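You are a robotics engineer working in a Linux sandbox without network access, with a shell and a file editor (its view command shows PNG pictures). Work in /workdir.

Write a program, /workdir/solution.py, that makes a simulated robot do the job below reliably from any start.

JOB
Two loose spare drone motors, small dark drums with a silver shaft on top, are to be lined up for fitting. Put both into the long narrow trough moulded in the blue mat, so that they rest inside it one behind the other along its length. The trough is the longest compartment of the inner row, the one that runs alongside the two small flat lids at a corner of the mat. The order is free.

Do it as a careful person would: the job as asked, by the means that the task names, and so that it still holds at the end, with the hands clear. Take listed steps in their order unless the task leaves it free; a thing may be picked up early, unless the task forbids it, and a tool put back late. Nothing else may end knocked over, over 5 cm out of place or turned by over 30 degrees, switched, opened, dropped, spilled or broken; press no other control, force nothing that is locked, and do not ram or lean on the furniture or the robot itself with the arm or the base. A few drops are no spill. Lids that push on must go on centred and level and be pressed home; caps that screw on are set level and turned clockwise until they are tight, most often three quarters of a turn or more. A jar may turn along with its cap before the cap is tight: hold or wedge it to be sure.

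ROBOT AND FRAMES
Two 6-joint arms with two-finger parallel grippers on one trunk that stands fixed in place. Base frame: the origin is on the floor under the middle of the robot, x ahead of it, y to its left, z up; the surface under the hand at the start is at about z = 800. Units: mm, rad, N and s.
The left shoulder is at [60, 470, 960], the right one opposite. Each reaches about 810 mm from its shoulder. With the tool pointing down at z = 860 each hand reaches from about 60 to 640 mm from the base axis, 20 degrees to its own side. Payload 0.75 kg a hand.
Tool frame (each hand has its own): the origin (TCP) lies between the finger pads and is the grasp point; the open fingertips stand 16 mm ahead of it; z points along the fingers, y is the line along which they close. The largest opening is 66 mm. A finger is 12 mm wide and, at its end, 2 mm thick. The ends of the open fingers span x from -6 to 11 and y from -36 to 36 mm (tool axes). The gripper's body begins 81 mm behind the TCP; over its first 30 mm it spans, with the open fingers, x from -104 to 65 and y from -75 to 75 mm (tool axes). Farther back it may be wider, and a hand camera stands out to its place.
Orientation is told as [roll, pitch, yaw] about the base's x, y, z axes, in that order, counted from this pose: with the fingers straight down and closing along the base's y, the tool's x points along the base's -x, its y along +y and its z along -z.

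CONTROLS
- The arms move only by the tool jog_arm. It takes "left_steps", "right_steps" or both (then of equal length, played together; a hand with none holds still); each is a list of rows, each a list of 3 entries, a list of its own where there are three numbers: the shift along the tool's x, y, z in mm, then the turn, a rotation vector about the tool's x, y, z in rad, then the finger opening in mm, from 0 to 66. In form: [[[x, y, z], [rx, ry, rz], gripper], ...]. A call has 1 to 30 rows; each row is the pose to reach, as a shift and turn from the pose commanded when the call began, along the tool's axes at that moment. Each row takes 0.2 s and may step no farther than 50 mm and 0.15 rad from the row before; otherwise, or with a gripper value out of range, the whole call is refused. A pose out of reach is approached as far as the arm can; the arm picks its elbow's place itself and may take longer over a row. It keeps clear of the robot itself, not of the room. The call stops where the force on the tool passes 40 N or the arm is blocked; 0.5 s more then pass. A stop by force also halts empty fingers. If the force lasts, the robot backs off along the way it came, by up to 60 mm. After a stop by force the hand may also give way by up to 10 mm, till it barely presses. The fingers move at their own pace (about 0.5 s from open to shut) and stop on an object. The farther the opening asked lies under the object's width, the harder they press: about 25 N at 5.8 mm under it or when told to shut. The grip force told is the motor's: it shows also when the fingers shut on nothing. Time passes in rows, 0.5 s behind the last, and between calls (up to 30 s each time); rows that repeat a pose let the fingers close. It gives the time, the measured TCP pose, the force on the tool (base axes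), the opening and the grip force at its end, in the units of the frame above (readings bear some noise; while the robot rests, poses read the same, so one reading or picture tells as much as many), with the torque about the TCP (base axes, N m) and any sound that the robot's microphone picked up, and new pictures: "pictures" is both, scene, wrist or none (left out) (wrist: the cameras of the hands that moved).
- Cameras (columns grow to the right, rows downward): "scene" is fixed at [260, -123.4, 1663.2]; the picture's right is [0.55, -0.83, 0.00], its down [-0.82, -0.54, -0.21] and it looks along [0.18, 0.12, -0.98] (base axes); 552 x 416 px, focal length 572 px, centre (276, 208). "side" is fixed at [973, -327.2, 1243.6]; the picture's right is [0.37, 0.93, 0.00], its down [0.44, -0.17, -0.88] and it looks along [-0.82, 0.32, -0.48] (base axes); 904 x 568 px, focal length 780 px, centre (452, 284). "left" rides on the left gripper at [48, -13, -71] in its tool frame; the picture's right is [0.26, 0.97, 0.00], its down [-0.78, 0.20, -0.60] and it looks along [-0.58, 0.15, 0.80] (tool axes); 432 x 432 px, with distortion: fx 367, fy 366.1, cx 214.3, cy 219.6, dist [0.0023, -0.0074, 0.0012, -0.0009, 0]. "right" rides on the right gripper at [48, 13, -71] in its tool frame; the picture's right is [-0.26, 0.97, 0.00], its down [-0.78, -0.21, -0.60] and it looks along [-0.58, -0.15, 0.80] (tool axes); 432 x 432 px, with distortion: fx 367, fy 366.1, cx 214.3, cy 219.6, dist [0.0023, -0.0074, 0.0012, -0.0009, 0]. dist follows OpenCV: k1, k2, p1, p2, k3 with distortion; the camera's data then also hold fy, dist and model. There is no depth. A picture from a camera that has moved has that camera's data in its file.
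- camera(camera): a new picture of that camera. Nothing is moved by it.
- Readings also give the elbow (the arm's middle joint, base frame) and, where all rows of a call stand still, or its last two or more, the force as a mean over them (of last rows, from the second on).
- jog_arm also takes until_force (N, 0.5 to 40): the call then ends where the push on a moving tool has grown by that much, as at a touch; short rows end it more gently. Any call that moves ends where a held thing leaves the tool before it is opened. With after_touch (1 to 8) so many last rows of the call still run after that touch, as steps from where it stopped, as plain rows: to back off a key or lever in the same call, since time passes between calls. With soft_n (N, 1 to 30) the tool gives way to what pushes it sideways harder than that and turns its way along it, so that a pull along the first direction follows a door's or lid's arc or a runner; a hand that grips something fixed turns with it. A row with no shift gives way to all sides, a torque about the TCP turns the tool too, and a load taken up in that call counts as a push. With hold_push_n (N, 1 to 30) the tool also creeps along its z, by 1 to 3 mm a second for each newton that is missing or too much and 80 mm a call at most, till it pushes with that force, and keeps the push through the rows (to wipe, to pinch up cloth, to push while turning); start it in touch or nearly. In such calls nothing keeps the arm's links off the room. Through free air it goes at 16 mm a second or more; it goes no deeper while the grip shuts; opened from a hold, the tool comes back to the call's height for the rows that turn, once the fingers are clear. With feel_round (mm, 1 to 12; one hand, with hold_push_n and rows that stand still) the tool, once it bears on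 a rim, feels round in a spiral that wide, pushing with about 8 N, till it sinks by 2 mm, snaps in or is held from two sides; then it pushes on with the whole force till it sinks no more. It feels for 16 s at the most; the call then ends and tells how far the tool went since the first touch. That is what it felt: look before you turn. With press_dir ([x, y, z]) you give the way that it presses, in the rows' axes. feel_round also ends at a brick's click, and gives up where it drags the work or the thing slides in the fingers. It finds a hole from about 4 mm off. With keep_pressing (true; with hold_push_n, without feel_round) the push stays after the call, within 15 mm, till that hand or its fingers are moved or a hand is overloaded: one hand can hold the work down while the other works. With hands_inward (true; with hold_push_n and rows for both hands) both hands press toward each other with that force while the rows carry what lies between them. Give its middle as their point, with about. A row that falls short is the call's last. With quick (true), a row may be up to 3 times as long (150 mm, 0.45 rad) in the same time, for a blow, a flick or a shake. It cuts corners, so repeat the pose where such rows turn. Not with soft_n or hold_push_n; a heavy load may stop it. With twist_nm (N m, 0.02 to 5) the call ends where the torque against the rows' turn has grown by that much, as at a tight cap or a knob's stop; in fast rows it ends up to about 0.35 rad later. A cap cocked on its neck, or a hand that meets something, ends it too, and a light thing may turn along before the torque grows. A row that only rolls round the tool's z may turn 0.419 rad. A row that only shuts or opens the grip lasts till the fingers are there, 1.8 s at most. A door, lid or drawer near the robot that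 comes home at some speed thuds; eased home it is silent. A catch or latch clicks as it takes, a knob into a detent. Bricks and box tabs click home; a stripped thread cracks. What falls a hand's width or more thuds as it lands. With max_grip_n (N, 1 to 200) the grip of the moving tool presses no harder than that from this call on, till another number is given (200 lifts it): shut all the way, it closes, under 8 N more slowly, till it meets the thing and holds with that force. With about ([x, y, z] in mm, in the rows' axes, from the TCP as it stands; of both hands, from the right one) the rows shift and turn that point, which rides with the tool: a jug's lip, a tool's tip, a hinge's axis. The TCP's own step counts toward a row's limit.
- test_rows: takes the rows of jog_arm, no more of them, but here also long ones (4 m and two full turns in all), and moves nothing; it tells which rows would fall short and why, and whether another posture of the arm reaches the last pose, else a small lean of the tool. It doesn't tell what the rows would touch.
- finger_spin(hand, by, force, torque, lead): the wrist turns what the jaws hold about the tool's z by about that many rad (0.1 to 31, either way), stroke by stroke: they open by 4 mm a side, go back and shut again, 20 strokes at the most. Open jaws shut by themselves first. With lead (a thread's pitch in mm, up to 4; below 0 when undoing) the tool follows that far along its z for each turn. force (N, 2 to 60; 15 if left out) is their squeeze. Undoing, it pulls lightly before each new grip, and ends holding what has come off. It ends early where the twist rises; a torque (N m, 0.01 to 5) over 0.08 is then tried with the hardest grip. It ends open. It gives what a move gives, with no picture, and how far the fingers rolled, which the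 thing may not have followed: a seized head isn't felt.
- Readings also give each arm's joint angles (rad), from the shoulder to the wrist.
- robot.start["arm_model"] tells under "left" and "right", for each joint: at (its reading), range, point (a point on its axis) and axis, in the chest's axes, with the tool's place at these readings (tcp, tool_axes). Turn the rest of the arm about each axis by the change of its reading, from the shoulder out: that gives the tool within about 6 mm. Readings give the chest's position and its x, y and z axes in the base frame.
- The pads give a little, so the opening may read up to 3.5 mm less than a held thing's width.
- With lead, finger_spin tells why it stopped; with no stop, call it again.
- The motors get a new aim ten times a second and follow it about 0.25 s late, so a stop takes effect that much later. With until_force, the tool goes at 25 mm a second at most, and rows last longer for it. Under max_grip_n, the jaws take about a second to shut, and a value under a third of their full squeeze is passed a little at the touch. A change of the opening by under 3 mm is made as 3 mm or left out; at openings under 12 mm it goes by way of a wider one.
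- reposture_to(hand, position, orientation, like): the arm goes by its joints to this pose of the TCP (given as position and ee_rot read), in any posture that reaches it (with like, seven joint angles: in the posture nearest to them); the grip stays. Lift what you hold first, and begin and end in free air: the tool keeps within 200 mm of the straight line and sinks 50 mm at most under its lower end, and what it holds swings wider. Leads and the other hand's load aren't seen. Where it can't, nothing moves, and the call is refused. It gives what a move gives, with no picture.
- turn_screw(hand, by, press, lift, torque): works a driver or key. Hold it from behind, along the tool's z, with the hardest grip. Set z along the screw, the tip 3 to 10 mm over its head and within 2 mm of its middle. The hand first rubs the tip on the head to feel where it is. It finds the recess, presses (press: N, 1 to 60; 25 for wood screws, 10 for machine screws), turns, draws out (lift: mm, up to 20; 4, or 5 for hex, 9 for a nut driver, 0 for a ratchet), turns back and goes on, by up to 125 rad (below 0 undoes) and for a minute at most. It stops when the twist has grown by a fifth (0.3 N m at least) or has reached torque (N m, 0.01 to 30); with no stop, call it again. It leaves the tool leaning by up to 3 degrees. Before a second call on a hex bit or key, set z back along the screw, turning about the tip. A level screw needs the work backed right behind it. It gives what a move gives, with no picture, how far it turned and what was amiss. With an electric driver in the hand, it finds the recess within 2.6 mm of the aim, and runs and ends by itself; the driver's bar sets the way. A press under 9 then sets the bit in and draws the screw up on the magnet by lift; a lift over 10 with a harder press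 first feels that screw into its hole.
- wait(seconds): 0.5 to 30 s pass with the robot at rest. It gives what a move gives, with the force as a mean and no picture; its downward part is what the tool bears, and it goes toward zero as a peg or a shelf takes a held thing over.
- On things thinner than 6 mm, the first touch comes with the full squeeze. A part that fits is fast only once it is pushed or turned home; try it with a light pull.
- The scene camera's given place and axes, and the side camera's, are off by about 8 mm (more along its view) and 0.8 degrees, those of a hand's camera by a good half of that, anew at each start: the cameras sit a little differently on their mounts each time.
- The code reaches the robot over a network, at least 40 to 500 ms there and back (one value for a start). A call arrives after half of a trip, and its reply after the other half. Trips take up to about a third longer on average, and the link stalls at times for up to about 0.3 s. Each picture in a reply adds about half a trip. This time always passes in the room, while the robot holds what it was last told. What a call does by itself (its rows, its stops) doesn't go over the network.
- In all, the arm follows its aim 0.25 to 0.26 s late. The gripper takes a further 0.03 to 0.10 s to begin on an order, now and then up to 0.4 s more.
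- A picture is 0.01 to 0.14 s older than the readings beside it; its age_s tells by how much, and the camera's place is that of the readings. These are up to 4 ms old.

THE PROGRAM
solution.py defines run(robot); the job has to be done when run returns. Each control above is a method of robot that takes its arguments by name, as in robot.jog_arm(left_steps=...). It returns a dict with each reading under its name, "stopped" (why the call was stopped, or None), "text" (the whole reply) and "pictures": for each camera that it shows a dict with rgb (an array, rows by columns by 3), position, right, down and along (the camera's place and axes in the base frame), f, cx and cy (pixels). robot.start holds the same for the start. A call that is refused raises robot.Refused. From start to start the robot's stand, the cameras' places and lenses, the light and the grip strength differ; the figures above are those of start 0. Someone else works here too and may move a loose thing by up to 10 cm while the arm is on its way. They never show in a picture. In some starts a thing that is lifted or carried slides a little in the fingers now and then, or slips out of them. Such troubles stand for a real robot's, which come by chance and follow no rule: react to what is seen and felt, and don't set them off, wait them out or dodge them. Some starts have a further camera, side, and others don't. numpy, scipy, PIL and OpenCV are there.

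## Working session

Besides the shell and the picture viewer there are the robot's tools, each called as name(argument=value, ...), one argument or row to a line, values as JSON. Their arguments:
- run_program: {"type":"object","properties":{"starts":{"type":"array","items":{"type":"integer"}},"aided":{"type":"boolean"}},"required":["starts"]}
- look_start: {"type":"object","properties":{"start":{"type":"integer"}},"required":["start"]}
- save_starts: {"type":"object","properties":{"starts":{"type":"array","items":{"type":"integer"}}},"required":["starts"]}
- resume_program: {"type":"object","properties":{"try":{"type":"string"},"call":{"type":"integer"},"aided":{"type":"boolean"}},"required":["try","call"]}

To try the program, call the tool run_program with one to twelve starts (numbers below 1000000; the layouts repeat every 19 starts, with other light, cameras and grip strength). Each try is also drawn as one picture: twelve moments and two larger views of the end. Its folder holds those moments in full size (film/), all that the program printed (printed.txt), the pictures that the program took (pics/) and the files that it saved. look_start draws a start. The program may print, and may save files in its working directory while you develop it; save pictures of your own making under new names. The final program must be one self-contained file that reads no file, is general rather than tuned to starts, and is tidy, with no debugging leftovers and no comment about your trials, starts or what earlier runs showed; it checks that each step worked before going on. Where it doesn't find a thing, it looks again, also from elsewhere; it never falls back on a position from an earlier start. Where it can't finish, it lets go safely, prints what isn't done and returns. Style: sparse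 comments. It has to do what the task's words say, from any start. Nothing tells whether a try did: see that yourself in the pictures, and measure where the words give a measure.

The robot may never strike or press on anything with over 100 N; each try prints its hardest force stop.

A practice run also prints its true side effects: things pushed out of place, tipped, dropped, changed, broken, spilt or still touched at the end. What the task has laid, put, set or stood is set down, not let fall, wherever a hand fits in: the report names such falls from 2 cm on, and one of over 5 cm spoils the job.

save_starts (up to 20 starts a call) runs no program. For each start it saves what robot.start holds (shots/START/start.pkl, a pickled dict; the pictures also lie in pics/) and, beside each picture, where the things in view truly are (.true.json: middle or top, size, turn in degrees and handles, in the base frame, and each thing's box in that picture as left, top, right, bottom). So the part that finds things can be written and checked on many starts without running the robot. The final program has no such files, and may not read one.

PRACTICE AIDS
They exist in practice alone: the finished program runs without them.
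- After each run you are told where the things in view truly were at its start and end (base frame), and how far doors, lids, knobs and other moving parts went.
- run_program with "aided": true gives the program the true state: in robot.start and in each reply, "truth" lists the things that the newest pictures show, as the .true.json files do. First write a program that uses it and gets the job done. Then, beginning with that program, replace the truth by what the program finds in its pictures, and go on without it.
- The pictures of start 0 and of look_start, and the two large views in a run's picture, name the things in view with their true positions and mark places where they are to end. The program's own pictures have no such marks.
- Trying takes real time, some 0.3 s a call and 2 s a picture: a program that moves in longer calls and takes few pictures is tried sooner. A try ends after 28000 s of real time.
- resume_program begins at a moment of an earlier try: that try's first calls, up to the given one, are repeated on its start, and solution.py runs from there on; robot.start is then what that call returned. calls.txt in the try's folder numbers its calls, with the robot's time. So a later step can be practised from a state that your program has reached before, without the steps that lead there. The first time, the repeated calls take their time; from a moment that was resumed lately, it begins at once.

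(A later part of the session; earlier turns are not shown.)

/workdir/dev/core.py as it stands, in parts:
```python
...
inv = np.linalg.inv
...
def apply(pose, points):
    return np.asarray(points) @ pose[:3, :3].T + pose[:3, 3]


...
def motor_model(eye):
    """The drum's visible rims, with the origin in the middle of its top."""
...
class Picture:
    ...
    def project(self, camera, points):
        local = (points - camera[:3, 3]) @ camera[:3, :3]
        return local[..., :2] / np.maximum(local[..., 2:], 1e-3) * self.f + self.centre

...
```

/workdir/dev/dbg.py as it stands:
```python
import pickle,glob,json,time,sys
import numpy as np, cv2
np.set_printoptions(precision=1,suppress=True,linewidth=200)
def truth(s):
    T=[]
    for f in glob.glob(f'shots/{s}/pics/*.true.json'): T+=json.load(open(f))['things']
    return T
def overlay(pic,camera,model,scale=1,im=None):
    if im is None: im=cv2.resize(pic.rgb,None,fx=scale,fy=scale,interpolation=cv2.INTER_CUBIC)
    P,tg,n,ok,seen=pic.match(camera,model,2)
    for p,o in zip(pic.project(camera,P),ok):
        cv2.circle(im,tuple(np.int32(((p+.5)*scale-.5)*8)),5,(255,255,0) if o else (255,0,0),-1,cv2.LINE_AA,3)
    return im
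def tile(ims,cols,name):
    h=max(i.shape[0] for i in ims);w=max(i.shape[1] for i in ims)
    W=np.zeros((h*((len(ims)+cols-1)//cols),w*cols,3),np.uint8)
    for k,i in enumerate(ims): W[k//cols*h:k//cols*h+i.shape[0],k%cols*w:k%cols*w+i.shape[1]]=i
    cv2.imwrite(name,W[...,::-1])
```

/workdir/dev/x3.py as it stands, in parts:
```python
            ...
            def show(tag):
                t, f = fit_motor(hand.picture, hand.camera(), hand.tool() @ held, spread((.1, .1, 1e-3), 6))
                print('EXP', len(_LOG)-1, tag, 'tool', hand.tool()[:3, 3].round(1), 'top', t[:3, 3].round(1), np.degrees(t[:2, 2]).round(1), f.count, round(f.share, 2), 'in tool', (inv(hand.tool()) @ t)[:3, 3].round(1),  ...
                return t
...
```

run_program(
  starts=[0,1,2,3,4,5],
)

```text
start 0: the program ran to its end; ended at 88 s after 32 calls; force stops 0; side effects: none; picture: runs/009_start0/film.png
truly, at the start (base frame, mm): spare motor middle [440.0, -40.0, 804.0], turned -90.0 degrees; long mat tray top [536.0, -92.0, 802.0], turned -90.0 degrees; spare motor middle [460.0, -110.0, 804.0], turned -90.0 degrees; spare motor's bell middle [440.0, -40.0, 813.0], turned to -0.0 degrees (shut 0.0, open 360.0); silicone work mat middle [447.0, -225.0, 803.0], turned -90.0 degrees; spare motor's bell middle [460.0, -110.0, 813.0], turned to -0.0 degrees (shut 0.0, open 360.0); outer screw box lid middle [579.0, -39.0, 807.0], turned to -0.0 degrees (shut 0.0, open 150.0); inner screw box lid middle [579.0, -115.0, 807.0], turned to -0.0 degrees (shut 0.0, open 150.0); battery pack middle [660.0, -200.0, 824.0], turned -90.0 degrees; battery pack middle [665.0, 10.0, 824.0], turned -90.0 degrees; black wire of the yellow pack middle [668.0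, 85.0, 817.0]; plug of the yellow pack middle [665.0, 137.0, 809.0], turned 0.0 degrees; red wire of the yellow pack middle [677.0, 85.0, 817.0]; black wire of the red pack middle [663.0, -125.0, 817.0]; red wire of the red pack middle [672.0, -125.0, 817.0]; circuit board middle [650.0, -360.0, 806.0], turned -82.0 degrees
truly, at the end (base frame, mm): spare motor middle [536.0, -92.0, 804.0], turned -93.0 degrees; long mat tray top [537.0, -92.0, 802.0], turned -90.0 degrees; spare motor middle [538.0, -153.0, 804.0], turned -89.0 degrees; silicone work mat middle [448.0, -225.0, 803.0], turned -90.0 degrees; spare motor's bell middle [538.0, -153.0, 813.0], turned to -1.4 degrees (shut 0.0, open 360.0); circuit board middle [650.0, -360.0, 806.0], turned -82.0 degrees; brass insert middle [645.0, -480.0, 822.0], slid to 0.0 (shut 0.0, open 5.0); circuit board middle [650.0, -410.0, 806.0], turned -90.0 degrees; printed camera mount middle [645.0, -480.0, 812.0], turned -90.0 degrees; spare motor's bell middle [536.0, -92.0, 813.0], turned to 4.2 degrees (shut 0.0, open 360.0); inner screw box lid middle [579.0, -115.0, 807.0], turned to -0.0 degrees (shut 0.0, open 150.0); battery pack middle [660.0, -200.0, 824.0], turned -90.0 degrees; throttle stick middle [703.0, 274.0, 861.0], turned to -25.0 degrees (shut -25.0, open 25.0)
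truly, parts that move: spare motor's bell turns from 0 (shut) to 360 (open) degrees: -0 at the start, -0 to -0 on the way, 0 at the end; spare motor's bell turns from 0 (shut) to 360 (open) degrees: -0 at the start, -0 to -0 on the way, 0 at the end; outer screw box lid turns from 0 (shut) to 150 (open) degrees: -0 at the start, -0 to -0 on the way, -0 at the end; inner screw box lid turns from 0 (shut) to 150 (open) degrees: -0 at the start, -0 to -0 on the way, -0 at the end; brass insert slides from 0 (shut) to 5 (open) mm: 0 at the start, 0 to 0 on the way, 0 at the end; throttle stick turns from -25 (shut) to 25 (open) degrees: -25 at the start, -25 to -25 on the way, -25 at the end; spare motor's bell turns from 0 (shut) to 360 (open) degrees: -0.3 at the start, -0.3 to -0.3 on the way, -0.3 at the end; spare motor's bell turns from 0 (shut) to 360 (open) degrees: -0.3 at the start, -0.3 to -0.3 on the way, -0.3 at the end
loose [Motor(foot=array([ 12.5, 115. ,   2. ]), seated=False), Motor(foot=array([ -7.5, 185. ,   2. ]), seated=False)]
plan right [ 12. 115.   2.] [89.25 73.    2.  ] [16. 12. 12.]
set down at [92.3 72.8 -0. ] [-1.3 -0. ]
plan right [ -8. 185.   2.] [ 89.25 132.     2.  ] [16. 12. 12.]
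set down at [ 90.2 132.8   0.8] [-1.6  1.9]
loose [Motor(foot=array([ 88.5, 133. ,   2. ]), seated=True), Motor(foot=array([89.5, 73. ,  2. ]), seated=True)]
Both motors rest in the trough.

start 1: the program ran to its end; ended at 119 s after 47 calls; force stops 0; side effects: none; picture: runs/009_start1/film.png
truly, at the start (base frame, mm): spare motor middle [440.0, 10.0, 804.0], turned -90.0 degrees; long mat tray top [536.0, -42.0, 802.0], turned -90.0 degrees; spare motor middle [460.0, -60.0, 804.0], turned -90.0 degrees; spare motor's bell middle [440.0, 10.0, 813.0], turned to -0.0 degrees (shut 0.0, open 360.0); spare motor's bell middle [460.0, -60.0, 813.0], turned to -0.0 degrees (shut 0.0, open 360.0); silicone work mat middle [447.0, -175.0, 803.0], turned -90.0 degrees; outer screw box lid middle [579.0, 11.0, 807.0], turned to -0.0 degrees (shut 0.0, open 150.0); inner screw box lid middle [579.0, -65.0, 807.0], turned to -0.0 degrees (shut 0.0, open 150.0); black wire of the yellow pack middle [668.0, 135.0, 817.0]; battery pack middle [665.0, 60.0, 824.0], turned -90.0 degrees; plug of the yellow pack middle [665.0, 187.0, 809.0], turned 0.0 degrees; red wire of the yellow pack middle [677.0, 135.0, 817.0]; plug of the red pack middle [660.0, -23.0, 809.0], turned 0.0 degrees; pitch stick middle [714.0, 236.0, 863.0], turned to 0.0 degrees (shut -25.0, open 25.0); battery pack middle [660.0, -150.0, 824.0], turned -90.0 degrees; pitch gimbal middle [714.0, 236.0, 839.0], turned to -0.0 degrees (shut -25.0, open 25.0)
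truly, at the end (base frame, mm): spare motor middle [536.0, -42.0, 804.0], turned -92.0 degrees; long mat tray top [537.0, -42.0, 802.0], turned -90.0 degrees; spare motor middle [535.0, -100.0, 804.0], turned -91.0 degrees; silicone work mat middle [448.0, -175.0, 803.0], turned -90.0 degrees; brass insert middle [645.0, -430.0, 822.0], slid to 0.0 (shut 0.0, open 5.0); printed camera mount middle [645.0, -430.0, 812.0], turned -90.0 degrees; circuit board middle [650.0, -360.0, 806.0], turned -90.0 degrees; circuit board middle [650.0, -310.0, 806.0], turned -82.0 degrees; spare motor's bell middle [535.0, -100.0, 813.0], turned to -0.1 degrees (shut 0.0, open 360.0); nut driver middle [650.0, 479.0, 815.0], turned 175.0 degrees; throttle stick middle [703.0, 324.0, 861.0], turned to -25.0 degrees (shut -25.0, open 25.0)
truly, parts that move: spare motor's bell turns from 0 (shut) to 360 (open) degrees: -0 at the start, -0 to -0 on the way, 0 at the end; spare motor's bell turns from 0 (shut) to 360 (open) degrees: -0 at the start, -0 to -0 on the way, 0 at the end; outer screw box lid turns from 0 (shut) to 150 (open) degrees: -0 at the start, -0 to -0 on the way, -0 at the end; inner screw box lid turns from 0 (shut) to 150 (open) degrees: -0 at the start, -0 to -0 on the way, -0 at the end; pitch stick turns from -25 (shut) to 25 (open) degrees: 0 at the start, 0 to 0 on the way, 0 at the end; pitch gimbal turns from -25 (shut) to 25 (open) degrees: -0 at the start, -0 to -0 on the way, -0 at the end; throttle stick turns from -25 (shut) to 25 (open) degrees: -25 at the start, -25 to -25 on the way, -25 at the end; spare motor's bell turns from 0 (shut) to 360 (open) degrees: 0.2 at the start, 0.2 to 0.2 on the way, 0.2 at the end
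loose [Motor(foot=array([ 13.5, 114. ,   2. ]), seated=False), Motor(foot=array([ -5.5, 183. ,   2. ]), seated=False)]
plan right [ 14. 114.   2.] [89.25 73.    2.  ] [16. 12. 12.]
set down at [89.7 75.3 -0.8] [-0.9  1. ]
plan right [ -6. 187.   0.] [ 89.25 132.     2.  ] [25. 12. 12.]
Trouble: the right arm was stopped: stopped in row 8 (right hand): the held thing left the tool; the commanded pose is now the measured one.
loose [Motor(foot=array([ 47.5, 154. ,   2. ]), seated=False), Motor(foot=array([88.5, 76. ,  2. ]), seated=True)]
plan right [ 48. 154.   2.] [ 89.25 132.     2.  ] [28. 12. 12.]
set down at [ 90.4 132.9   0.4] [-0.7  0.3]
loose [Motor(foot=array([ 89.5, 132. ,   2. ]), seated=True), Motor(foot=array([88.5, 76. ,  2. ]), seated=True)]
Both motors rest in the trough.

start 2: the program ran to its end; ended at 114 s after 41 calls; force stops 0; side effects: none; picture: runs/009_start2/film.png
truly, at the start (base frame, mm): spare motor middle [440.0, 60.0, 804.0], turned -90.0 degrees; long mat tray top [537.0, 8.0, 802.0], turned -90.0 degrees; spare motor middle [460.0, -10.0, 804.0], turned -90.0 degrees; spare motor's bell middle [440.0, 60.0, 813.0], turned to -0.0 degrees (shut 0.0, open 360.0); spare motor's bell middle [460.0, -10.0, 813.0], turned to -0.0 degrees (shut 0.0, open 360.0); outer screw box lid middle [579.0, 61.0, 807.0], turned to -0.0 degrees (shut 0.0, open 150.0); silicone work mat middle [447.0, -125.0, 803.0], turned -90.0 degrees; black wire of the yellow pack middle [668.0, 185.0, 817.0]; plug of the yellow pack middle [665.0, 237.0, 809.0], turned 0.0 degrees; red wire of the yellow pack middle [677.0, 185.0, 817.0]; battery pack middle [665.0, 110.0, 824.0], turned -90.0 degrees; inner screw box lid middle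 [579.0, -15.0, 807.0], turned to -0.0 degrees (shut 0.0, open 150.0); pitch stick middle [714.0, 286.0, 863.0], turned to 0.0 degrees (shut -25.0, open 25.0); pitch gimbal middle [714.0, 286.0, 839.0], turned to -0.0 degrees (shut -25.0, open 25.0); plug of the red pack middle [660.0, 27.0, 809.0], turned 0.0 degrees; throttle stick middle [703.0, 374.0, 861.0], turned to -25.0 degrees (shut -25.0, open 25.0)
truly, at the end (base frame, mm): spare motor middle [536.0, 68.0, 804.0], turned -81.0 degrees; long mat tray top [537.0, 8.0, 802.0], turned -90.0 degrees; spare motor middle [535.0, -50.0, 804.0], turned -90.0 degrees; silicone work mat middle [448.0, -125.0, 803.0], turned -90.0 degrees; brass insert middle [645.0, -380.0, 822.0], slid to 0.0 (shut 0.0, open 5.0); printed camera mount middle [645.0, -380.0, 812.0], turned -90.0 degrees; circuit board middle [650.0, -310.0, 806.0], turned -90.0 degrees; circuit board middle [650.0, -260.0, 806.0], turned -82.0 degrees; spare motor's bell middle [536.0, 68.0, 813.0], turned to 2.9 degrees (shut 0.0, open 360.0); plug of the yellow pack middle [665.0, 237.0, 809.0], turned 0.0 degrees
truly, parts that move: spare motor's bell turns from 0 (shut) to 360 (open) degrees: -0 at the start, -0 to -0 on the way, -0 at the end; spare motor's bell turns from 0 (shut) to 360 (open) degrees: -0 at the start, -0 to 0.6 on the way, 0.6 at the end; outer screw box lid turns from 0 (shut) to 150 (open) degrees: -0 at the start, -0 to -0 on the way, -0 at the end; inner screw box lid turns from 0 (shut) to 150 (open) degrees: -0 at the start, -0 to -0 on the way, -0 at the end; pitch stick turns from -25 (shut) to 25 (open) degrees: 0 at the start, 0 to 0 on the way, 0 at the end; pitch gimbal turns from -25 (shut) to 25 (open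) degrees: -0 at the start, -0 to -0 on the way, -0 at the end; throttle stick turns from -25 (shut) to 25 (open) degrees: -25 at the start, -25 to -25 on the way, -25 at the end; spare motor's bell turns from 0 (shut) to 360 (open) degrees: 0.4 at the start, 0.4 to 0.4 on the way, 0.4 at the end
loose [Motor(foot=array([ -7.5, 185. ,   2. ]), seated=False), Motor(foot=array([ 12.5, 116. ,   2. ]), seated=False)]
plan left [ -8. 185.   2.] [ 89.25 194.     2.  ] [ 16. -12. -12.]
Trouble: the motor isn't where it was.
loose [Motor(foot=array([-85.5, 180. ,   2. ]), seated=False), Motor(foot=array([ 12.5, 116. ,   2. ]), seated=False)]
plan right [ 12. 116.   2.] [89.25 73.    2.  ] [22. 12. 12.]
set down at [90.1 76.2 -0.5] [-1.3 -1.3]
plan left [-86. 180.   2.] [ 89.25 194.     2.  ] [ 19. -12. -12.]
set down at [ 91.5 193.2  -0.7] [-3.7  1.1]
loose [Motor(foot=array([ 87.5, 194. ,   2. ]), seated=True), Motor(foot=array([87.5, 77. ,  2. ]), seated=True)]
Both motors rest in the trough.

start 3: the program ran to its end; ended at 83 s after 32 calls; force stops 0; side effects: none; picture: runs/009_start3/film.png
truly, at the start (base frame, mm): spare motor middle [440.0, -40.0, 804.0], turned -90.0 degrees; long mat tray top [536.0, -92.0, 802.0], turned -90.0 degrees; spare motor middle [460.0, -110.0, 804.0], turned -90.0 degrees; spare motor's bell middle [440.0, -40.0, 813.0], turned to -0.0 degrees (shut 0.0, open 360.0); spare motor's bell middle [460.0, -110.0, 813.0], turned to -0.0 degrees (shut 0.0, open 360.0); outer screw box lid middle [579.0, -39.0, 807.0], turned to -0.0 degrees (shut 0.0, open 150.0); silicone work mat middle [447.0, -225.0, 803.0], turned -90.0 degrees; inner screw box lid middle [579.0, -115.0, 807.0], turned to -0.0 degrees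 (shut 0.0, open 150.0); battery pack middle [665.0, 10.0, 824.0], turned -90.0 degrees; black wire of the yellow pack middle [668.0, 85.0, 817.0]; plug of the yellow pack middle [665.0, 137.0, 809.0], turned 0.0 degrees; red wire of the yellow pack middle [677.0, 85.0, 817.0]; plug of the red pack middle [660.0, -73.0, 809.0], turned 0.0 degrees; pitch stick middle [714.0, 186.0, 863.0], turned to 0.0 degrees (shut -25.0, open 25.0); black wire of the red pack middle [663.0, -125.0, 817.0]; pitch gimbal middle [714.0, 186.0, 839.0], turned to -0.0 degrees (shut -25.0, open 25.0)
truly, at the end (base frame, mm): spare motor middle [537.0, -93.0, 804.0], turned -91.0 degrees; long mat tray top [537.0, -92.0, 802.0], turned -90.0 degrees; spare motor middle [536.0, -150.0, 804.0], turned -91.0 degrees; silicone work mat middle [448.0, -225.0, 803.0], turned -90.0 degrees; spare motor's bell middle [536.0, -150.0, 813.0], turned to 0.1 degrees (shut 0.0, open 360.0); circuit board middle [650.0, -360.0, 806.0], turned -82.0 degrees; circuit board middle [650.0, -410.0, 806.0], turned -90.0 degrees; nut driver middle [650.0, 429.0, 815.0], turned 175.0 degrees; spare motor's bell middle [537.0, -93.0, 813.0], turned to 1.0 degrees (shut 0.0, open 360.0); printed camera mount middle [645.0, -480.0, 812.0], turned -90.0 degrees; inner screw box lid middle [579.0, -115.0, 807.0], turned to -0.0 degrees (shut 0.0, open 150.0); battery pack middle [660.0, -200.0, 824.0], turned -90.0 degrees
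truly, parts that move: spare motor's bell turns from 0 (shut) to 360 (open) degrees: -0 at the start, -0 to -0 on the way, 0 at the end; spare motor's bell turns from 0 (shut) to 360 (open) degrees: -0 at the start, -0 to -0 on the way, -0 at the end; outer screw box lid turns from 0 (shut) to 150 (open) degrees: -0 at the start, -0 to -0 on the way, -0 at the end; inner screw box lid turns from 0 (shut) to 150 (open) degrees: -0 at the start, -0 to -0 on the way, -0 at the end; pitch stick turns from -25 (shut) to 25 (open) degrees: 0 at the start, 0 to 0 on the way, 0 at the end; pitch gimbal turns from -25 (shut) to 25 (open) degrees: -0 at the start, -0 to -0 on the way, -0 at the end; throttle stick turns from -25 (shut) to 25 (open) degrees: -25 at the start, -25 to -25 on the way, -25 at the end; spare motor's bell turns from 0 (shut) to 360 (open) degrees: 0.1 at the start, 0.1 to 0.1 on the way, 0.1 at the end
loose [Motor(foot=array([ 12.5, 115. ,   2. ]), seated=False), Motor(foot=array([ -6.5, 185. ,   2. ]), seated=False)]
plan right [ 12. 115.   2.] [89.25 73.    2.  ] [16. 12. 12.]
set down at [91.5 76.6 -0.8] [-2.3 -3.4]
plan right [ -7. 186.   1.] [ 89.25 132.     2.  ] [16. 12. 12.]
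set down at [ 91.5 132.    0.4] [-1.8  1.4]
loose [Motor(foot=array([89.5, 76. ,  2. ]), seated=True), Motor(foot=array([ 89.5, 132. ,   2. ]), seated=True)]
Both motors rest in the trough.

start 4: the program ran to its end; ended at 84 s after 31 calls; force stops 0; side effects: none; picture: runs/009_start4/film.png
truly, at the start (base frame, mm): spare motor middle [440.0, 10.0, 804.0], turned -90.0 degrees; long mat tray top [536.0, -42.0, 802.0], turned -90.0 degrees; spare motor middle [460.0, -60.0, 804.0], turned -90.0 degrees; spare motor's bell middle [440.0, 10.0, 813.0], turned to -0.0 degrees (shut 0.0, open 360.0); spare motor's bell middle [460.0, -60.0, 813.0], turned to -0.0 degrees (shut 0.0, open 360.0); silicone work mat middle [447.0, -175.0, 803.0], turned -90.0 degrees; outer screw box lid middle [579.0, 11.0, 807.0], turned to -0.0 degrees (shut 0.0, open 150.0); inner screw box lid middle [579.0, -65.0, 807.0], turned to -0.0 degrees (shut 0.0, open 150.0); battery pack middle [665.0, 60.0, 824.0], turned -90.0 degrees; black wire of the yellow pack middle [668.0, 135.0, 817.0]; plug of the yellow pack middle [665.0, 187.0, 809.0], turned 0.0 degrees; red wire of the yellow pack middle [677.0, 135.0, 817.0]; battery pack middle [660.0, -150.0, 824.0], turned -90.0 degrees; plug of the red pack middle [660.0, -23.0, 809.0], turned 0.0 degrees; circuit board middle [650.0, -310.0, 806.0], turned -82.0 degrees; pitch stick middle [714.0, 236.0, 863.0], turned to 0.0 degrees (shut -25.0, open 25.0)
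truly, at the end (base frame, mm): spare motor middle [534.0, -40.0, 804.0], turned -92.0 degrees; long mat tray top [537.0, -42.0, 802.0], turned -90.0 degrees; spare motor middle [536.0, -102.0, 804.0], turned -91.0 degrees; silicone work mat middle [448.0, -175.0, 803.0], turned -90.0 degrees; brass insert middle [645.0, -430.0, 822.0], slid to 0.0 (shut 0.0, open 5.0); printed camera mount middle [645.0, -430.0, 812.0], turned -90.0 degrees; circuit board middle [650.0, -360.0, 806.0], turned -90.0 degrees; spare motor's bell middle [536.0, -102.0, 813.0], turned to 0.9 degrees (shut 0.0, open 360.0); circuit board middle [650.0, -310.0, 806.0], turned -82.0 degrees; nut driver middle [650.0, 479.0, 815.0], turned 175.0 degrees; throttle stick middle [703.0, 324.0, 861.0], turned to -25.0 degrees (shut -25.0, open 25.0)
truly, parts that move: spare motor's bell turns from 0 (shut) to 360 (open) degrees: -0 at the start, -0 to -0 on the way, 0 at the end; spare motor's bell turns from 0 (shut) to 360 (open) degrees: -0 at the start, -0 to -0 on the way, 0 at the end; outer screw box lid turns from 0 (shut) to 150 (open) degrees: -0 at the start, -0 to -0 on the way, -0 at the end; inner screw box lid turns from 0 (shut) to 150 (open) degrees: -0 at the start, -0 to -0 on the way, -0 at the end; pitch stick turns from -25 (shut) to 25 (open) degrees: 0 at the start, 0 to 0 on the way, 0 at the end; throttle stick turns from -25 (shut) to 25 (open) degrees: -25 at the start, -25 to -25 on the way, -25 at the end; spare motor's bell turns from 0 (shut) to 360 (open) degrees: 0 at the start, 0 to 0 on the way, 0 at the end; spare motor's bell turns from 0 (shut) to 360 (open) degrees: 1 at the start, 1 to 1 on the way, 1 at the end
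loose [Motor(foot=array([ 12.5, 114. ,   2. ]), seated=False), Motor(foot=array([ -7.5, 184. ,   2. ]), seated=False)]
plan right [ 12. 114.   2.] [89.25 73.    2.  ] [16. 12. 12.]
set down at [90.6 73.5 -0.6] [-1.4  0.3]
plan right [ -6. 186.   0.] [ 89.25 132.     2.  ] [25. 12. 12.]
set down at [ 89.5 134.8  -0.5] [-2.4  1. ]
loose [Motor(foot=array([88.5, 73. ,  2. ]), seated=True), Motor(foot=array([ 85.5, 134. ,   2. ]), seated=True)]
Both motors rest in the trough.

start 5: the program ran to its end; ended at 317 s after 142 calls; force stops 0; side effects: none; picture: runs/009_start5/film.png
truly, at the start (base frame, mm): spare motor middle [440.0, 60.0, 804.0], turned -90.0 degrees; long mat tray top [537.0, 8.0, 802.0], turned -90.0 degrees; spare motor middle [460.0, -10.0, 804.0], turned -90.0 degrees; silicone work mat middle [448.0, -125.0, 803.0], turned -90.0 degrees; spare motor's bell middle [460.0, -10.0, 813.0], turned to -0.0 degrees (shut 0.0, open 360.0); spare motor's bell middle [440.0, 60.0, 813.0], turned to -0.0 degrees (shut 0.0, open 360.0); inner screw box lid middle [579.0, -14.0, 807.0], turned to -0.0 degrees (shut 0.0, open 150.0); outer screw box lid middle [579.0, 61.0, 807.0], turned to -0.0 degrees (shut 0.0, open 150.0); battery pack middle [660.0, -100.0, 824.0], turned -90.0 degrees; black wire of the red pack middle [663.0, -25.0, 817.0]; red wire of the red pack middle [672.0, -25.0, 817.0]; plug of the red pack middle [660.0, 27.0, 809.0], turned 0.0 degrees; circuit board middle [650.0, -260.0, 806.0], turned -82.0 degrees; circuit board middle [650.0, -310.0, 806.0], turned -90.0 degrees; battery pack middle [665.0, 110.0, 824.0], turned -90.0 degrees; battery pack middle [740.0, -70.0, 824.0], turned -90.0 degrees
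truly, at the end (base frame, mm): spare motor middle [534.0, 64.0, 804.0], turned -89.0 degrees; long mat tray top [537.0, 7.0, 802.0], turned -90.0 degrees; spare motor middle [532.0, -4.0, 804.0], turned -105.0 degrees; silicone work mat middle [448.0, -125.0, 803.0], turned -90.0 degrees; brass insert middle [645.0, -380.0, 822.0], slid to 0.0 (shut 0.0, open 5.0); printed camera mount middle [645.0, -380.0, 812.0], turned -90.0 degrees; circuit board middle [650.0, -310.0, 806.0], turned -90.0 degrees; circuit board middle [650.0, -260.0, 806.0], turned -82.0 degrees; throttle stick middle [703.0, 374.0, 861.0], turned to -25.0 degrees (shut -25.0, open 25.0); spare motor's bell middle [534.0, 64.0, 813.0], turned to -0.7 degrees (shut 0.0, open 360.0); plug of the yellow pack middle [665.0, 237.0, 809.0], turned 0.0 degrees; nut driver middle [650.0, 529.0, 815.0], turned 175.0 degrees
truly, parts that move: spare motor's bell turns from 0 (shut) to 360 (open) degrees: -0 at the start, -0 to -0 on the way, -0 at the end; spare motor's bell turns from 0 (shut) to 360 (open) degrees: -0 at the start, -0 to -0 on the way, 0 at the end; inner screw box lid turns from 0 (shut) to 150 (open) degrees: -0 at the start, -0 to -0 on the way, -0 at the end; outer screw box lid turns from 0 (shut) to 150 (open) degrees: -0 at the start, -0 to -0 on the way, -0 at the end; throttle stick turns from -25 (shut) to 25 (open) degrees: -25 at the start, -25 to -25 on the way, -25 at the end; spare motor's bell turns from 0 (shut) to 360 (open) degrees: -0.3 at the start, -0.3 to -0.3 on the way, -0.3 at the end; spare motor's bell turns from 0 (shut) to 360 (open) degrees: -0.3 at the start, -0.3 to -0.3 on the way, -0.3 at the end; spare motor's bell turns from 0 (shut) to 360 (open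) degrees: -0.3 at the start, -0.3 to -0.3 on the way, -0.3 at the end
loose [Motor(foot=array([ -7.5, 184. ,   2. ]), seated=False), Motor(foot=array([ 12.5, 115. ,   2. ]), seated=False)]
plan left [ -8. 184.   2.] [ 89.25 194.     2.  ] [ 22. -12. -12.]
set down at [ 89.5 189.4   0.2] [-7.8  2.3]
Trouble: the motor doesn't rest in the trough.
plan left [ 89. 189.   1.] [ 89.25 194.     2.  ] [ 25. -12. -12.]
plan left [ 14. 117.   1.] [ 89.25 132.     2.  ] [ 37. -12. -12.]
Trouble: the motor has slipped.
plan left [ 79. 128.   0.] [ 89.25 132.     2.  ] [ 37.  -0. -12.]
Trouble: the motor has slipped.
plan left [ 80. 130.  -0.] [ 89.25 132.     2.  ] [ 37. -12. -12.]
Trouble: the left arm was stopped: stopped in row 5 (left hand): the held thing left the tool; the commanded pose is now the measured one.
plan left [ 81. 129.   0.] [ 89.25 132.     2.  ] [ 37. -12. -12.]
Trouble: the motor has slipped.
plan left [ 85. 127.   0.] [ 89.25 132.     2.  ] [ 37. -12. -12.]
Trouble: the motor has slipped.
plan left [ 85. 127.   1.] [ 89.25 132.     2.  ] [ 37. -12. -12.]
Trouble: the motor has slipped.
plan left [ 86. 127.   0.] [ 89.25 132.     2.  ] [ 37. -24. -12.]
Trouble: the motor has slipped.
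plan left [ 86. 124.   1.] [ 89.25 132.     2.  ] [ 37. -24. -12.]
Trouble: the left arm was stopped: stopped in row 5 (left hand): the held thing left the tool; the commanded pose is now the measured one.
Trouble: the left arm was stopped: stopped in row 1 (left hand): the held thing left the tool; the commanded pose is now the measured one.
plan left [ 87. 125.   1.] [ 89.25 132.     2.  ] [ 37. -24. -12.]
Trouble: the motor has slipped.
plan left [ 87. 126.   0.] [ 89.25 132.     2.  ] [ 37. -24. -12.]
Trouble: the left arm was stopped: stopped in row 5 (left hand): the held thing left the tool; the commanded pose is now the measured one.
loose [Motor(foot=array([ 83.5, 121. ,   2. ]), seated=True), Motor(foot=array([ 85.5, 189. ,   2. ]), seated=True)]
Both motors rest in the trough.
```

```bash
cd /workdir && cut -c1-200 runs/009_start5/trace.txt | grep -v "^      look" | head -150
```

```text
   #1 t3.1 right by [ -40.  -271.5   29.3] miss [-0.7 -2.   5.3] F [11.4, 6.0, 2.8] gap 66.1 0.0
   #2 t5.8 left by [-13.  204.  -66.4] miss [-0.8  1.2  3.7] F [11.2, -5.8, 5.4] gap 66.1 0.1
loose [Motor(foot=array([ -7.5, 184. ,   2. ]), seated=False), Motor(foot=array([ 12.5, 115. ,   2. ]), seated=False)]
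   #4 t13.0 left by [ 116.2 -365.6  -88.7] miss [-0.7 -0.1 -2.8] F [-14.4, 23.2, -5.7] gap 46.1 0.1
plan left [ -8. 184.   2.] [ 89.25 194.     2.  ] [ 22. -12. -12.]
   #5 t15.7 left by [ -9.5  58.6 -27.6] miss [-1.2 -1.8  2.8] F [11.5, -17.5, -2.0] gap 46.1 0.1
pick 90 [ -4.9 186.1  -0.5] [ 1.  -0.2] [-1.   4.6 94. ] -83.0
   #6 t18.4 left by [ 21.1  -0.2 -47.8] miss [-0.5  1.  -3.5] F [-11.2, 13.1, 2.7] gap 46.1 0.1
pick 42 [ -4.4 186.1  -0.3] [-0.5  0.3] [-2.7 -1.2 39.9] -33.3
   #7 t21.4 left by [ 13.   -3.7 -26.8] miss [ 0.9  0.3 -0.4] F [-8.2, 9.8, 2.7] gap 46.1 0.1
pick 10 [ -3.4 185.7  -0.7] [-1.2  0.4] [ 0.7 -0.2  9.3] -5.9
   #8 t23.9 left by [  2.7  -0.8 -12.4] miss [-1.  -0.1  4. ] F [-14.0, 14.9, 9.6] gap 46.3 1.4
pick -3.5 [ -3.6 185.8  -0.3] [-1.   0.3] [-0.7  0.3  0.6] 2.6
held [-2.   0.6  3.3] [ -1.5 186.1  -1.4] [-1.1  1.9] 2.8
   #11 t30.1 left by [ 0. -0. 15.] miss [-0.7  1.5  0. ] F [-2.3, 2.2, -8.9] gap 26.3 32.2
held [-1.8  0.6  3. ] [ -2.6 187.4  13. ] [-0.8  1.9] 3.0
   #12 t33.7 left by [91.9  6.4 -0.5] miss [-2.3  0.2 -4.3] F [-19.5, 17.4, -0.8] gap 26.3 32.6
held [-1.7  0.5  2.8] [ 84.  192.3  11.5] [0.1 1.5] 3.1
place 15.0 [-5.3 -1.7  9.5]
   #13 t35.9 left by [ 5.1  1.7 -2.4] miss [ 2. -1.  0.] F [-11.8, 10.6, 2.3] gap 26.3 32.6
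held [-1.6  0.5  2.6] [ 91.1 193.    8.9] [-0.6  1.9] 3.2
place 7.0 [ 1.9 -1.   6.9]
   #14 t38.4 left by [ -1.8   0.9 -10.4] miss [-0.5 -2.8  2.4] F [-1.9, 1.6, 7.5] gap 26.3 32.6
held [-1.5  0.5  2.5] [ 88.8 191.    1.2] [-0.5  1.5] 3.3
place -3.5 [-0.5 -3.  -0.8]
   #17 t45.0 left by [-21.6   5.   55.9] miss [-0.4 -2.   1.3] F [14.3, -14.8, -3.7] gap 38.2 0.1
set down at [ 89.5 189.4   0.2] [-7.8  2.3]
Trouble: the motor doesn't rest in the trough.
   #18 t47.3 left by [ 0. -0.  0.] miss [-0.7 -0.5  1.4] F [8.0, -7.2, -5.6] gap 38.2 0.2
plan left [ 89. 189.   1.] [ 89.25 194.     2.  ] [ 25. -12. -12.]
   #19 t50.0 left by [-13.2   4.5  22.5] miss [-0.4 -1.7  1.2] F [17.6, -18.9, -0.6] gap 46.3 0.0
pick 90 [ 88.8 190.   -1.2] [-0.3  0.3] [ 1.5  3.1 92.4] -81.6
   #20 t52.6 left by [ 20.3  -1.7 -46.2] miss [-0.9  1.3 -2.5] F [-15.1, 14.9, 1.7] gap 46.3 0.1
   #21 t55.4 left by [-10.1   2.1  22.1] miss [ 0.2 -0.3  0.9] F [12.8, -12.3, -5.1] gap 46.3 0.1
plan left [ 14. 117.   1.] [ 89.25 132.     2.  ] [ 37. -12. -12.]
   #22 t58.4 left by [-102.   -67.8   15.2] miss [0.4 1.  2.5] F [9.0, -18.4, -3.6] gap 46.3 0.0
pick 90 [ 15.4 115.7   0.5] [-0.   0.3] [-1.1 -5.1 93.4] -71.8
   #23 t61.2 left by [ 29.1 -11.  -41.3] miss [ 0.2  1.5 -1.7] F [-9.9, 17.3, 1.8] gap 46.3 0.0
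pick 42 [ 16.  116.3   0.7] [-0.5  0.3] [-1.8 -1.1 40.8] -28.8
   #24 t64.1 left by [ 19.2  -5.2 -23.6] miss [ 0.7  0.3 -1.4] F [-11.9, 16.7, 3.4] gap 46.3 0.1
pick 10 [ 16.3 116.4   1.1] [-0.8  0.1] [-0.1  0.   8.4] -3.6
   #25 t66.7 left by [  5.   -1.  -10.2] miss [-0.9 -2.   4.3] F [-14.0, 19.3, 8.4] gap 46.4 0.7
pick -3.5 [ 16.3 116.7   1.3] [-0.8 -0. ] [0.3 2.1 0.7] 2.4
held [-4.3  0.6  5.6] [ 16.6 114.4   1.2] [ 1.7 -0.6] 2.6
   #28 t72.8 left by [ 0.  0. 15.] miss [-0.6  0.3 -2.6] F [-0.9, 2.4, -8.9] gap 26.3 32.1
held [-4.3  0.6  5.7] [ 15.7 114.9  13.6] [ 2.2 -0.5] 2.5
   #29 t76.0 left by [74.2 17.3  1.8] miss [-2.6 -3.   2.7] F [-18.4, 20.2, 4.9] gap 26.1 32.5
Trouble: the motor has slipped.
   #31 t79.8 left by [ 0.  -0.  -4.3] miss [ 0.8 -0.6  4.2] F [-7.2, 7.5, 8.6] gap 26.1 31.9
   #34 t84.4 left by [-25.1   5.4  32.9] miss [ 0.8 -1.1 -1. ] F [16.5, -21.1, -4.8] gap 38.2 0.1
plan left [ 79. 128.   0.] [ 89.25 132.     2.  ] [ 37.  -0. -12.]
   #35 t87.2 left by [-39.5  -2.7  20.2] miss [-0.1  1.5 -0.4] F [0.4, 2.2, -7.8] gap 46.1 0.2
pick 90 [ 78.5 128.3   0.3] [13.  -0.1] [-1.7 -1.  89.3] -50.3
   #36 t90.1 left by [ 29.4  -1.4 -37.2] miss [ 0.6  1.2 -1.9] F [-14.3, 20.6, 2.2] gap 46.1 0.1
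pick 42 [ 77.7 128.3   1.5] [12.6 -0.2] [-0.8 -1.2 38.5] -18.3
   #37 t92.8 left by [ 17.8  -1.3 -22.3] miss [ 1.  -0.3 -0.5] F [-16.7, 23.4, 2.9] gap 46.1 0.1
pick 10 [ 77.3 128.6   1.9] [12.6 -0.3] [0.6 0.6 8.4] 0.1
   #38 t95.2 left by [  4.6   0.5 -10.6] miss [-0.1  0.5  3.3] F [-17.3, 21.8, 6.4] gap 46.3 0.6
pick -3.5 [ 75.  128.8   2.5] [12.5 -0.4] [ 1.3 -0.3 -2.1] 6.3
held [-6.8  1.2  2.9] [ 75.7 130.2   2.6] [12.1 -0.4] 6.2
   #41 t101.1 left by [ 0. -0. 15.] miss [ 0.7  1.1 -0.5] F [6.5, -10.1, -7.4] gap 26.5 32.6
Trouble: the motor has slipped.
   #43 t105.0 left by [ 0.   0.  -3.8] miss [-1.3  0.1 -1.2] F [-0.8, 1.0, 4.7] gap 26.5 32.0
   #46 t109.8 left by [-29.4   0.   39.9] miss [-1.3 -0.6  0.5] F [17.8, -23.3, -4.8] gap 38.3 0.0
plan left [ 80. 130.  -0.] [ 89.25 132.     2.  ] [ 37. -12. -12.]
   #47 t112.9 left by [-19.1  13.   18.5] miss [1.4 0.6 3.5] F [12.1, -20.2, -3.6] gap 46.4 0.0
pick 90 [ 79.7 129.3  -0.1] [12.1 -0. ] [ 3.5 -2.1 92.4] -57.1
   #48 t115.9 left by [ 27.   -8.1 -42. ] miss [-0.9  1.  -2.2] F [-14.1, 18.5, 1.0] gap 46.4 0.0
pick 42 [ 78.9 129.9   1.1] [12.1  0. ] [-1.5 -0.9 39.3] -18.8
   #49 t118.9 left by [ 18.3  -5.2 -22.4] miss [-1.   1.7 -2.1] F [-16.3, 19.7, 2.2] gap 46.4 0.1
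pick 10 [ 77.4 130.5   2.2] [11.9  0. ] [-1.7 -1.1  7.3] 2.3
   #50 t121.3 left by [ 5.3 -2.3 -8.3] miss [-1.  -3.5  6.7] F [-17.5, 18.4, 7.7] gap 46.3 0.0
pick -3.5 [ 76.5 130.    2.6] [12.2  0.1] [2.2 3.  2. ] 3.0
held [-3.8  1.8  8.3] [ 76.7 127.5   2.8] [14.4 -3.3] 0.5
Trouble: the left arm was stopped: stopped in row 5 (left hand): the held thing left the tool; the commanded pose is now the measured one.
   #55 t130.5 left by [ 0.  -0.  -3.2] miss [ 1.4 -0.2  3.9] F [-2.7, 3.0, 3.4] gap 20.3 0.1
   #58 t134.7 left by [-24.5   5.6  31.8] miss [-0.2 -2.   7.9] F [15.2, -19.5, -3.6] gap 38.3 0.0
plan left [ 81. 129.   0.] [ 89.25 132.     2.  ] [ 37. -12. -12.]
   #59 t137.1 left by [-25.8  11.6  12. ] miss [ 0.1 -1.1  5. ] F [12.2, -18.7, -3.6] gap 46.4 0.0
pick 90 [ 82.1 128.8   0.2] [10.  -0.4] [ 3.8  1.4 94.4] -61.0
   #60 t140.0 left by [ 29.   -5.4 -43.4] miss [1.9 2.  0.4] F [-12.5, 16.6, 2.7] gap 46.4 0.0
pick 42 [ 81.3 129.1   1.1] [10.7 -0.1] [ 2.4 -2.6 40. ] -23.0
   #61 t143.2 left by [ 15.6  -6.2 -25.1] miss [0.5 0.5 0.2] F [-15.7, 21.4, 2.9] gap 46.4 0.0
pick 10 [ 80.3 129.4   1.8] [10.8 -0. ] [ 0.9 -0.6  8.7] -1.0
   #62 t145.8 left by [  4.4  -1.5 -11. ] miss [ 1.9 -0.6  3.2] F [-16.2, 19.8, 5.8] gap 46.4 0.2
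pick -3.5 [ 79.8 129.2   1.8] [10.5  0. ] [ 1.7 -0.1 -1.8] 5.4
held [-6.3  0.5  3.2] [ 80.3 128.6   1.8] [12.2  0.4] 5.7
   #65 t152.0 left by [ 0. -0. 15.] miss [ 0.5 -0.3 -1.7] F [0.0, -0.1, -8.4] gap 26.3 32.3
Trouble: the motor has slipped.
   #69 t159.1 left by [-26.1   5.9  35.3] miss [-1.5 -0.8  3.2] F [15.6, -21.1, -4.5] gap 38.3 0.0
plan left [ 85. 127.   0.] [ 89.25 132.     2.  ] [ 37. -12. -12.]
   #70 t161.5 left by [-23.5   6.5  16.1] miss [-0.6 -2.5  1.5] F [14.3, -18.9, -3.0] gap 46.3 0.0
pick 90 [ 85.3 127.1   0.1] [8.6 0.1] [ 1.2  3.3 91.8] -59.7
   #71 t164.5 left by [ 29.5  -3.8 -40.1] miss [ 0.9 -1.4 -0.7] F [-14.4, 19.5, 1.3] gap 46.3 0.0
pick 42 [ 84.2 127.4   1. ] [9.3 0.1] [ 1.4  1.3 38.5] -22.3
   #72 t167.2 left by [ 16.1  -2.6 -23.4] miss [ 0.9  2.3 -1.9] F [-16.1, 19.9, 2.5] gap 46.3 0.1
pick 10 [ 83.6 127.7   1.4] [9.4 0.1] [-0.5 -2.4  7.5] 0.3
   #73 t169.6 left by [ 4.3 -3.3 -9.2] miss [ 0.7 -0.8  3.6] F [-17.1, 19.6, 5.5] gap 46.4 0.6
pick -3.5 [ 83.3 127.9   1.6] [9.  0.1] [ 0.8  0.8 -0.8] 5.1
held [-6.5  0.8  4.6] [ 85.1 127.4   1.3] [8.8 0.5] 5.0
   #76 t175.7 left by [ 0. -0. 15.] miss [-0.  1. -1.] F [1.6, -2.6, -7.8] gap 26.3 32.2
Trouble: the motor has slipped.
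   #80 t182.4 left by [-26.7   5.7  35.6] miss [ 0.1 -1.6  1.4] F [14.6, -19.9, -5.7] gap 38.3 0.1
plan left [ 85. 127.   1.] [ 89.25 132.     2.  ] [ 37. -12. -12.]
   #81 t185.1 left by [-26.    7.6  18.3] miss [-0.4 -1.4  2.4] F [13.7, -19.5, -3.1] gap 46.3 0.0
pick 90 [ 85.5 127.5   0.3] [ 8.5 -0. ] [ 1.7  1.8 92.3] -60.8
   #82 t188.1 left by [ 28.9  -5.  -41. ] miss [-0.2  2.5 -2.5] F [-13.9, 17.6, 2.0] gap 46.3 0.0
pick 42 [ 84.8 127.7   1.2] [9.  0.1] [-1.8 -2.6 39.2] -20.9
   #83 t190.8 left by [ 18.   -6.9 -22.1] miss [-0.1  1.2 -2.3] F [-16.7, 20.0, 1.8] gap 46.3 0.0
pick 10 [ 84.5 128.1   1.8] [9.  0.4] [-1.3 -1.   7.3] 1.0
   #84 t193.4 left by [ 5.1 -2.1 -8.6] miss [-0.3 -0.2  3.5] F [-18.1, 21.6, 6.8] gap 46.3 0.1
pick -3.5 [ 84.6 128.2   2. ] [8.6 0.3] [-0.4  0.4 -0. ] 5.4
held [-6.3  1.1  6.4] [ 85.8 127.6   1.6] [10.7  0.5] 3.6
   #87 t199.6 left by [ 0. -0. 15.] miss [ 0.4 -0.1  0.5] F [8.3, -10.3, -8.0] gap 26.3 31.9
Trouble: the motor has slipped.
   #89 t203.3 left by [ 0.  -0.  -3.5] miss [ 0.1  0.9 -0.7] F [-1.9, 2.2, 5.2] gap 26.3 31.7
   #92 t208.2 left by [-27.8   5.   37.4] miss [-0.9 -1.8  1.6] F [15.4, -21.5, -4.2] gap 38.3 0.0
plan left [ 86. 127.   0.] [ 89.25 132.     2.  ] [ 37. -24. -12.]
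   #93 t211.2 left by [-19.3  20.1  18.1] miss [1.7 0.5 2.4] F [12.7, -17.7, -4.3] gap 46.3 0.0
pick 90 [ 86.5 126.5   0.1] [ 7.9 -0.1] [ 4.  -2.5 92.6] -63.6
   #94 t214.0 left by [ 24.6 -14.1 -42.2] miss [-1.3  1.4 -2.8] F [-13.4, 16.8, 1.2] gap 46.3 0.1
pick 42 [ 85.5 126.9   1.1] [8.7 0.2] [-2.9 -1.  39. ] -20.7
   #95 t217.2 left by [ 17.5  -9.  -21.5] miss [ 0.5  0.8 -1.5] F [-11.8, 13.7, 4.2] gap 46.3 0.0
pick 10 [ 84.7 127.    1.2] [8.9 0.1] [-0.3 -1.1  8.2] -0.5
   #96 t219.9 left by [ 4.3 -3.1 -9.9] miss [ 1.3 -1.4  4.5] F [-12.3, 15.8, 6.5] gap 46.3 0.0
pick -3.5 [ 85.6 127.8   1.6] [8.5 0.3] [ 1.9  0.9 -0.8] 4.2
held [-5.5  1.1  3.3] [ 86.3 126.2   2.2] [8.5 0.9] 5.1
   #99 t226.0 left by [ 0. -0. 15.] miss [ 0.3 -0.2 -0.6] F [4.4, -4.3, -8.8] gap 26.6 32.6
Trouble: the motor has slipped.
   #101 t230.2 left by [ 0.   0.  -3.5] miss [ 0.3 -0.8  1.9] F [3.8, -4.7, 5.2] gap 26.6 32.2
   #104 t234.6 left by [-26.4  12.7  37.1] miss [-1.2 -2.1  2.7] F [15.7, -17.9, -4.1] gap 37.6 0.2
plan left [ 86. 124.   1.] [ 89.25 132.     2.  ] [ 37. -24. -12.]
   #105 t237.2 left by [-22.8  12.1  17.9] miss [-0.  -0.7  1.9] F [14.2, -16.2, -3.0] gap 45.5 0.0
pick 90 [ 86.3 124.    0.5] [8.  0.4] [ 1.  1. 92.] -61.4
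   #106 t240.2 left by [ 27.1 -11.8 -40.3] miss [-0.6  0.2 -1.5] F [-13.4, 16.7, 1.8] gap 45.5 0.0
pick 42 [ 86.1 124.2   0.9] [8.5 0.2] [-1.  -0.  40.3] -22.8
   #107 t243.2 left by [ 17.4  -7.8 -23.5] miss [ 1.1  1.6 -1.8] F [-15.3, 18.8, 3.0] gap 45.5 0.0
pick 10 [ 85.5 125.4   1.5] [8.8 0.4] [-0.1 -1.9  7.1] 0.0
   #108 t245.8 left by [ 3.1 -3.5 -9.1] miss [ 0.1 -1.2  5.3] F [-12.6, 16.6, 7.0] gap 45.5 0.0
pick -3.5 [ 85.5 125.5   1.7] [8.6 0.4] [1.7 1.  0.8] 3.3
held [-6.5  0.9  5.9] [ 86.1 123.5   1.3] [10.6 -2.4] 4.0
Trouble: the left arm was stopped: stopped in row 5 (left hand): the held thing left the tool; the commanded pose is now the measured one.
Trouble: the left arm was stopped: stopped in row 1 (left hand): the held thing left the tool; the commanded pose is now the measured one.
   #114 t257.4 left by [ 0.  -0.  -5.9] miss [ 0.6 -0.3  3.9] F [-4.6, 6.8, 4.7] gap 20.5 0.6
   #117 t262.0 left by [-23.   10.3  33.1] miss [-2.1 -0.6  1.2] F [16.3, -21.0, -2.5] gap 38.3 0.0
plan left [ 87. 125.   1.] [ 89.25 132.     2.  ] [ 37. -24. -12.]
   #118 t264.5 left by [-22.9  16.7  18.3] miss [ 0.2 -0.4  2.9] F [14.8, -17.6, -2.9] gap 46.4 0.1
pick 90 [ 87.  125.2   0.3] [7.9 0.3] [ 1.5 -0.1 92.8] -62.5
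   #119 t267.3 left by [ 26.9 -12.4 -41.3] miss [ 0.6  1.9 -3.1] F [-14.9, 15.9, 2.1] gap 46.4 0.1
pick 42 [ 86.2 125.4   1.2] [8.4 0.4] [-1.7 -2.  37.8] -20.9
```

View /workdir/runs/009_start5/film.png

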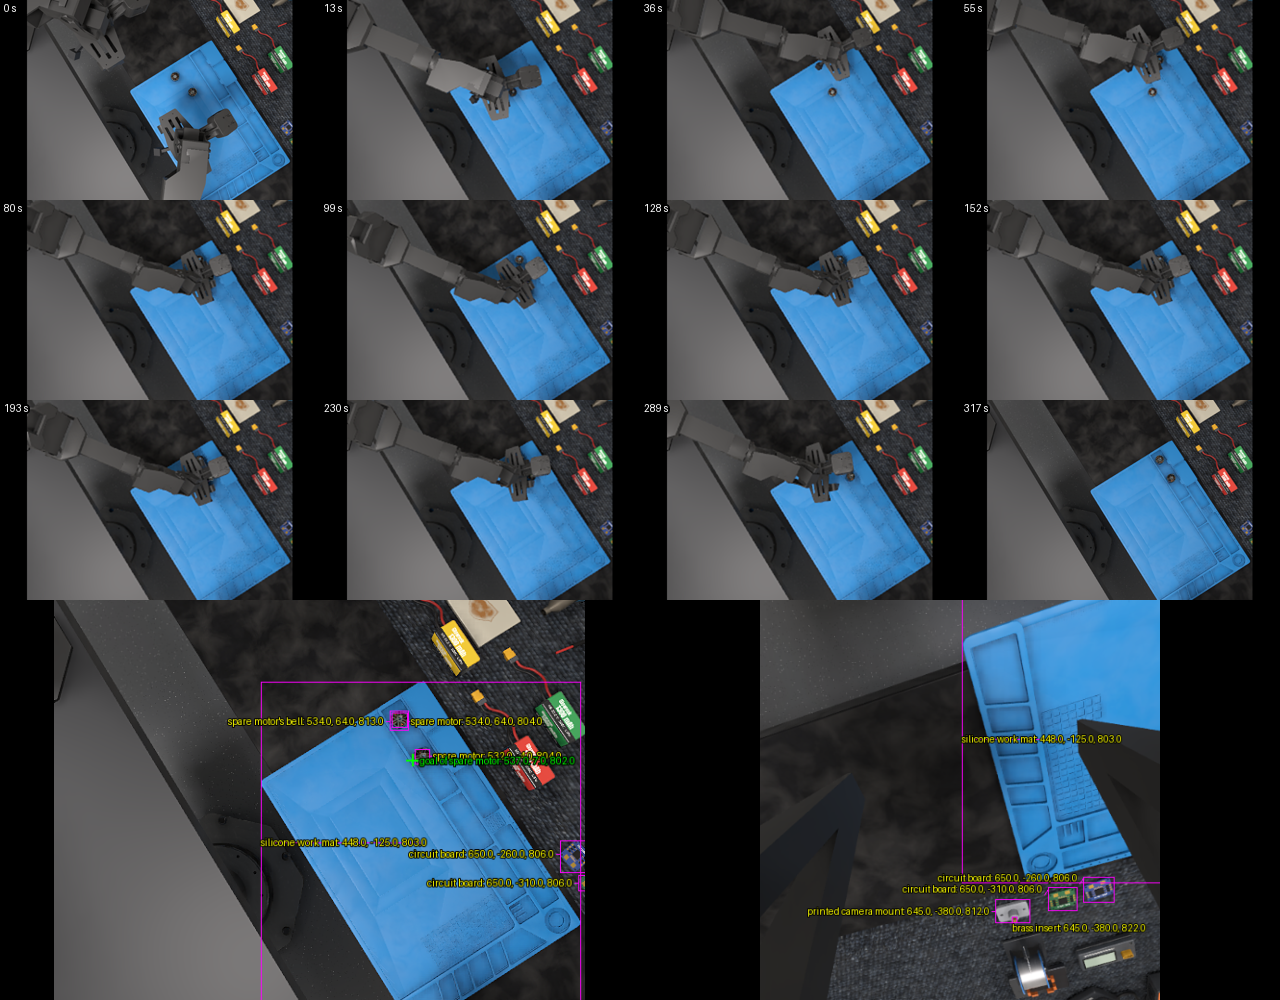

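```bash
cd /workdir && cat > dev/show.py <<'EOF'
import sys; sys.path.insert(0,'dev')
from dbg import *
from core import *
run=sys.argv[1]; calls=[int(c) for c in sys.argv[2:]]
LOG,LOOKS=pickle.load(open(f'runs/{run}/log.pkl','rb'))
ims=[]
for c in calls:
    L=[l for l in LOOKS if l['call']==c]
    name,kw,out=LOG[c]
    side=L[0]['side'] if L else list(out['pictures'])[0]
    pic=Picture(out['pictures'][side])
    im=pic.rgb.copy()
    im=np.clip(255*(im/255.)**0.7,0,255).astype(np.uint8)
    if L:
        for g,s,t in L[0]['tops']:
            if t is not None:
                m=motor_model((inv(t)@L[0]['camera'])[:3,3])
                for p in pic.project(L[0]['camera'],apply(t,m[::3,:3])): cv2.circle(im,tuple(np.int32(p+.5)),1,(255,255,0),-1)
    cv2.putText(im,f"{c} gap {out[side+'_finger_gap']}",(5,18),0,0.6,(255,255,255),2)
    ims.append(im)
tile(ims,3,'/tmp/show.png')
EOF
python3 dev/show.py 009_start5 27 28 29 40 41 64 65 75 76
```

```text
(no output)
```

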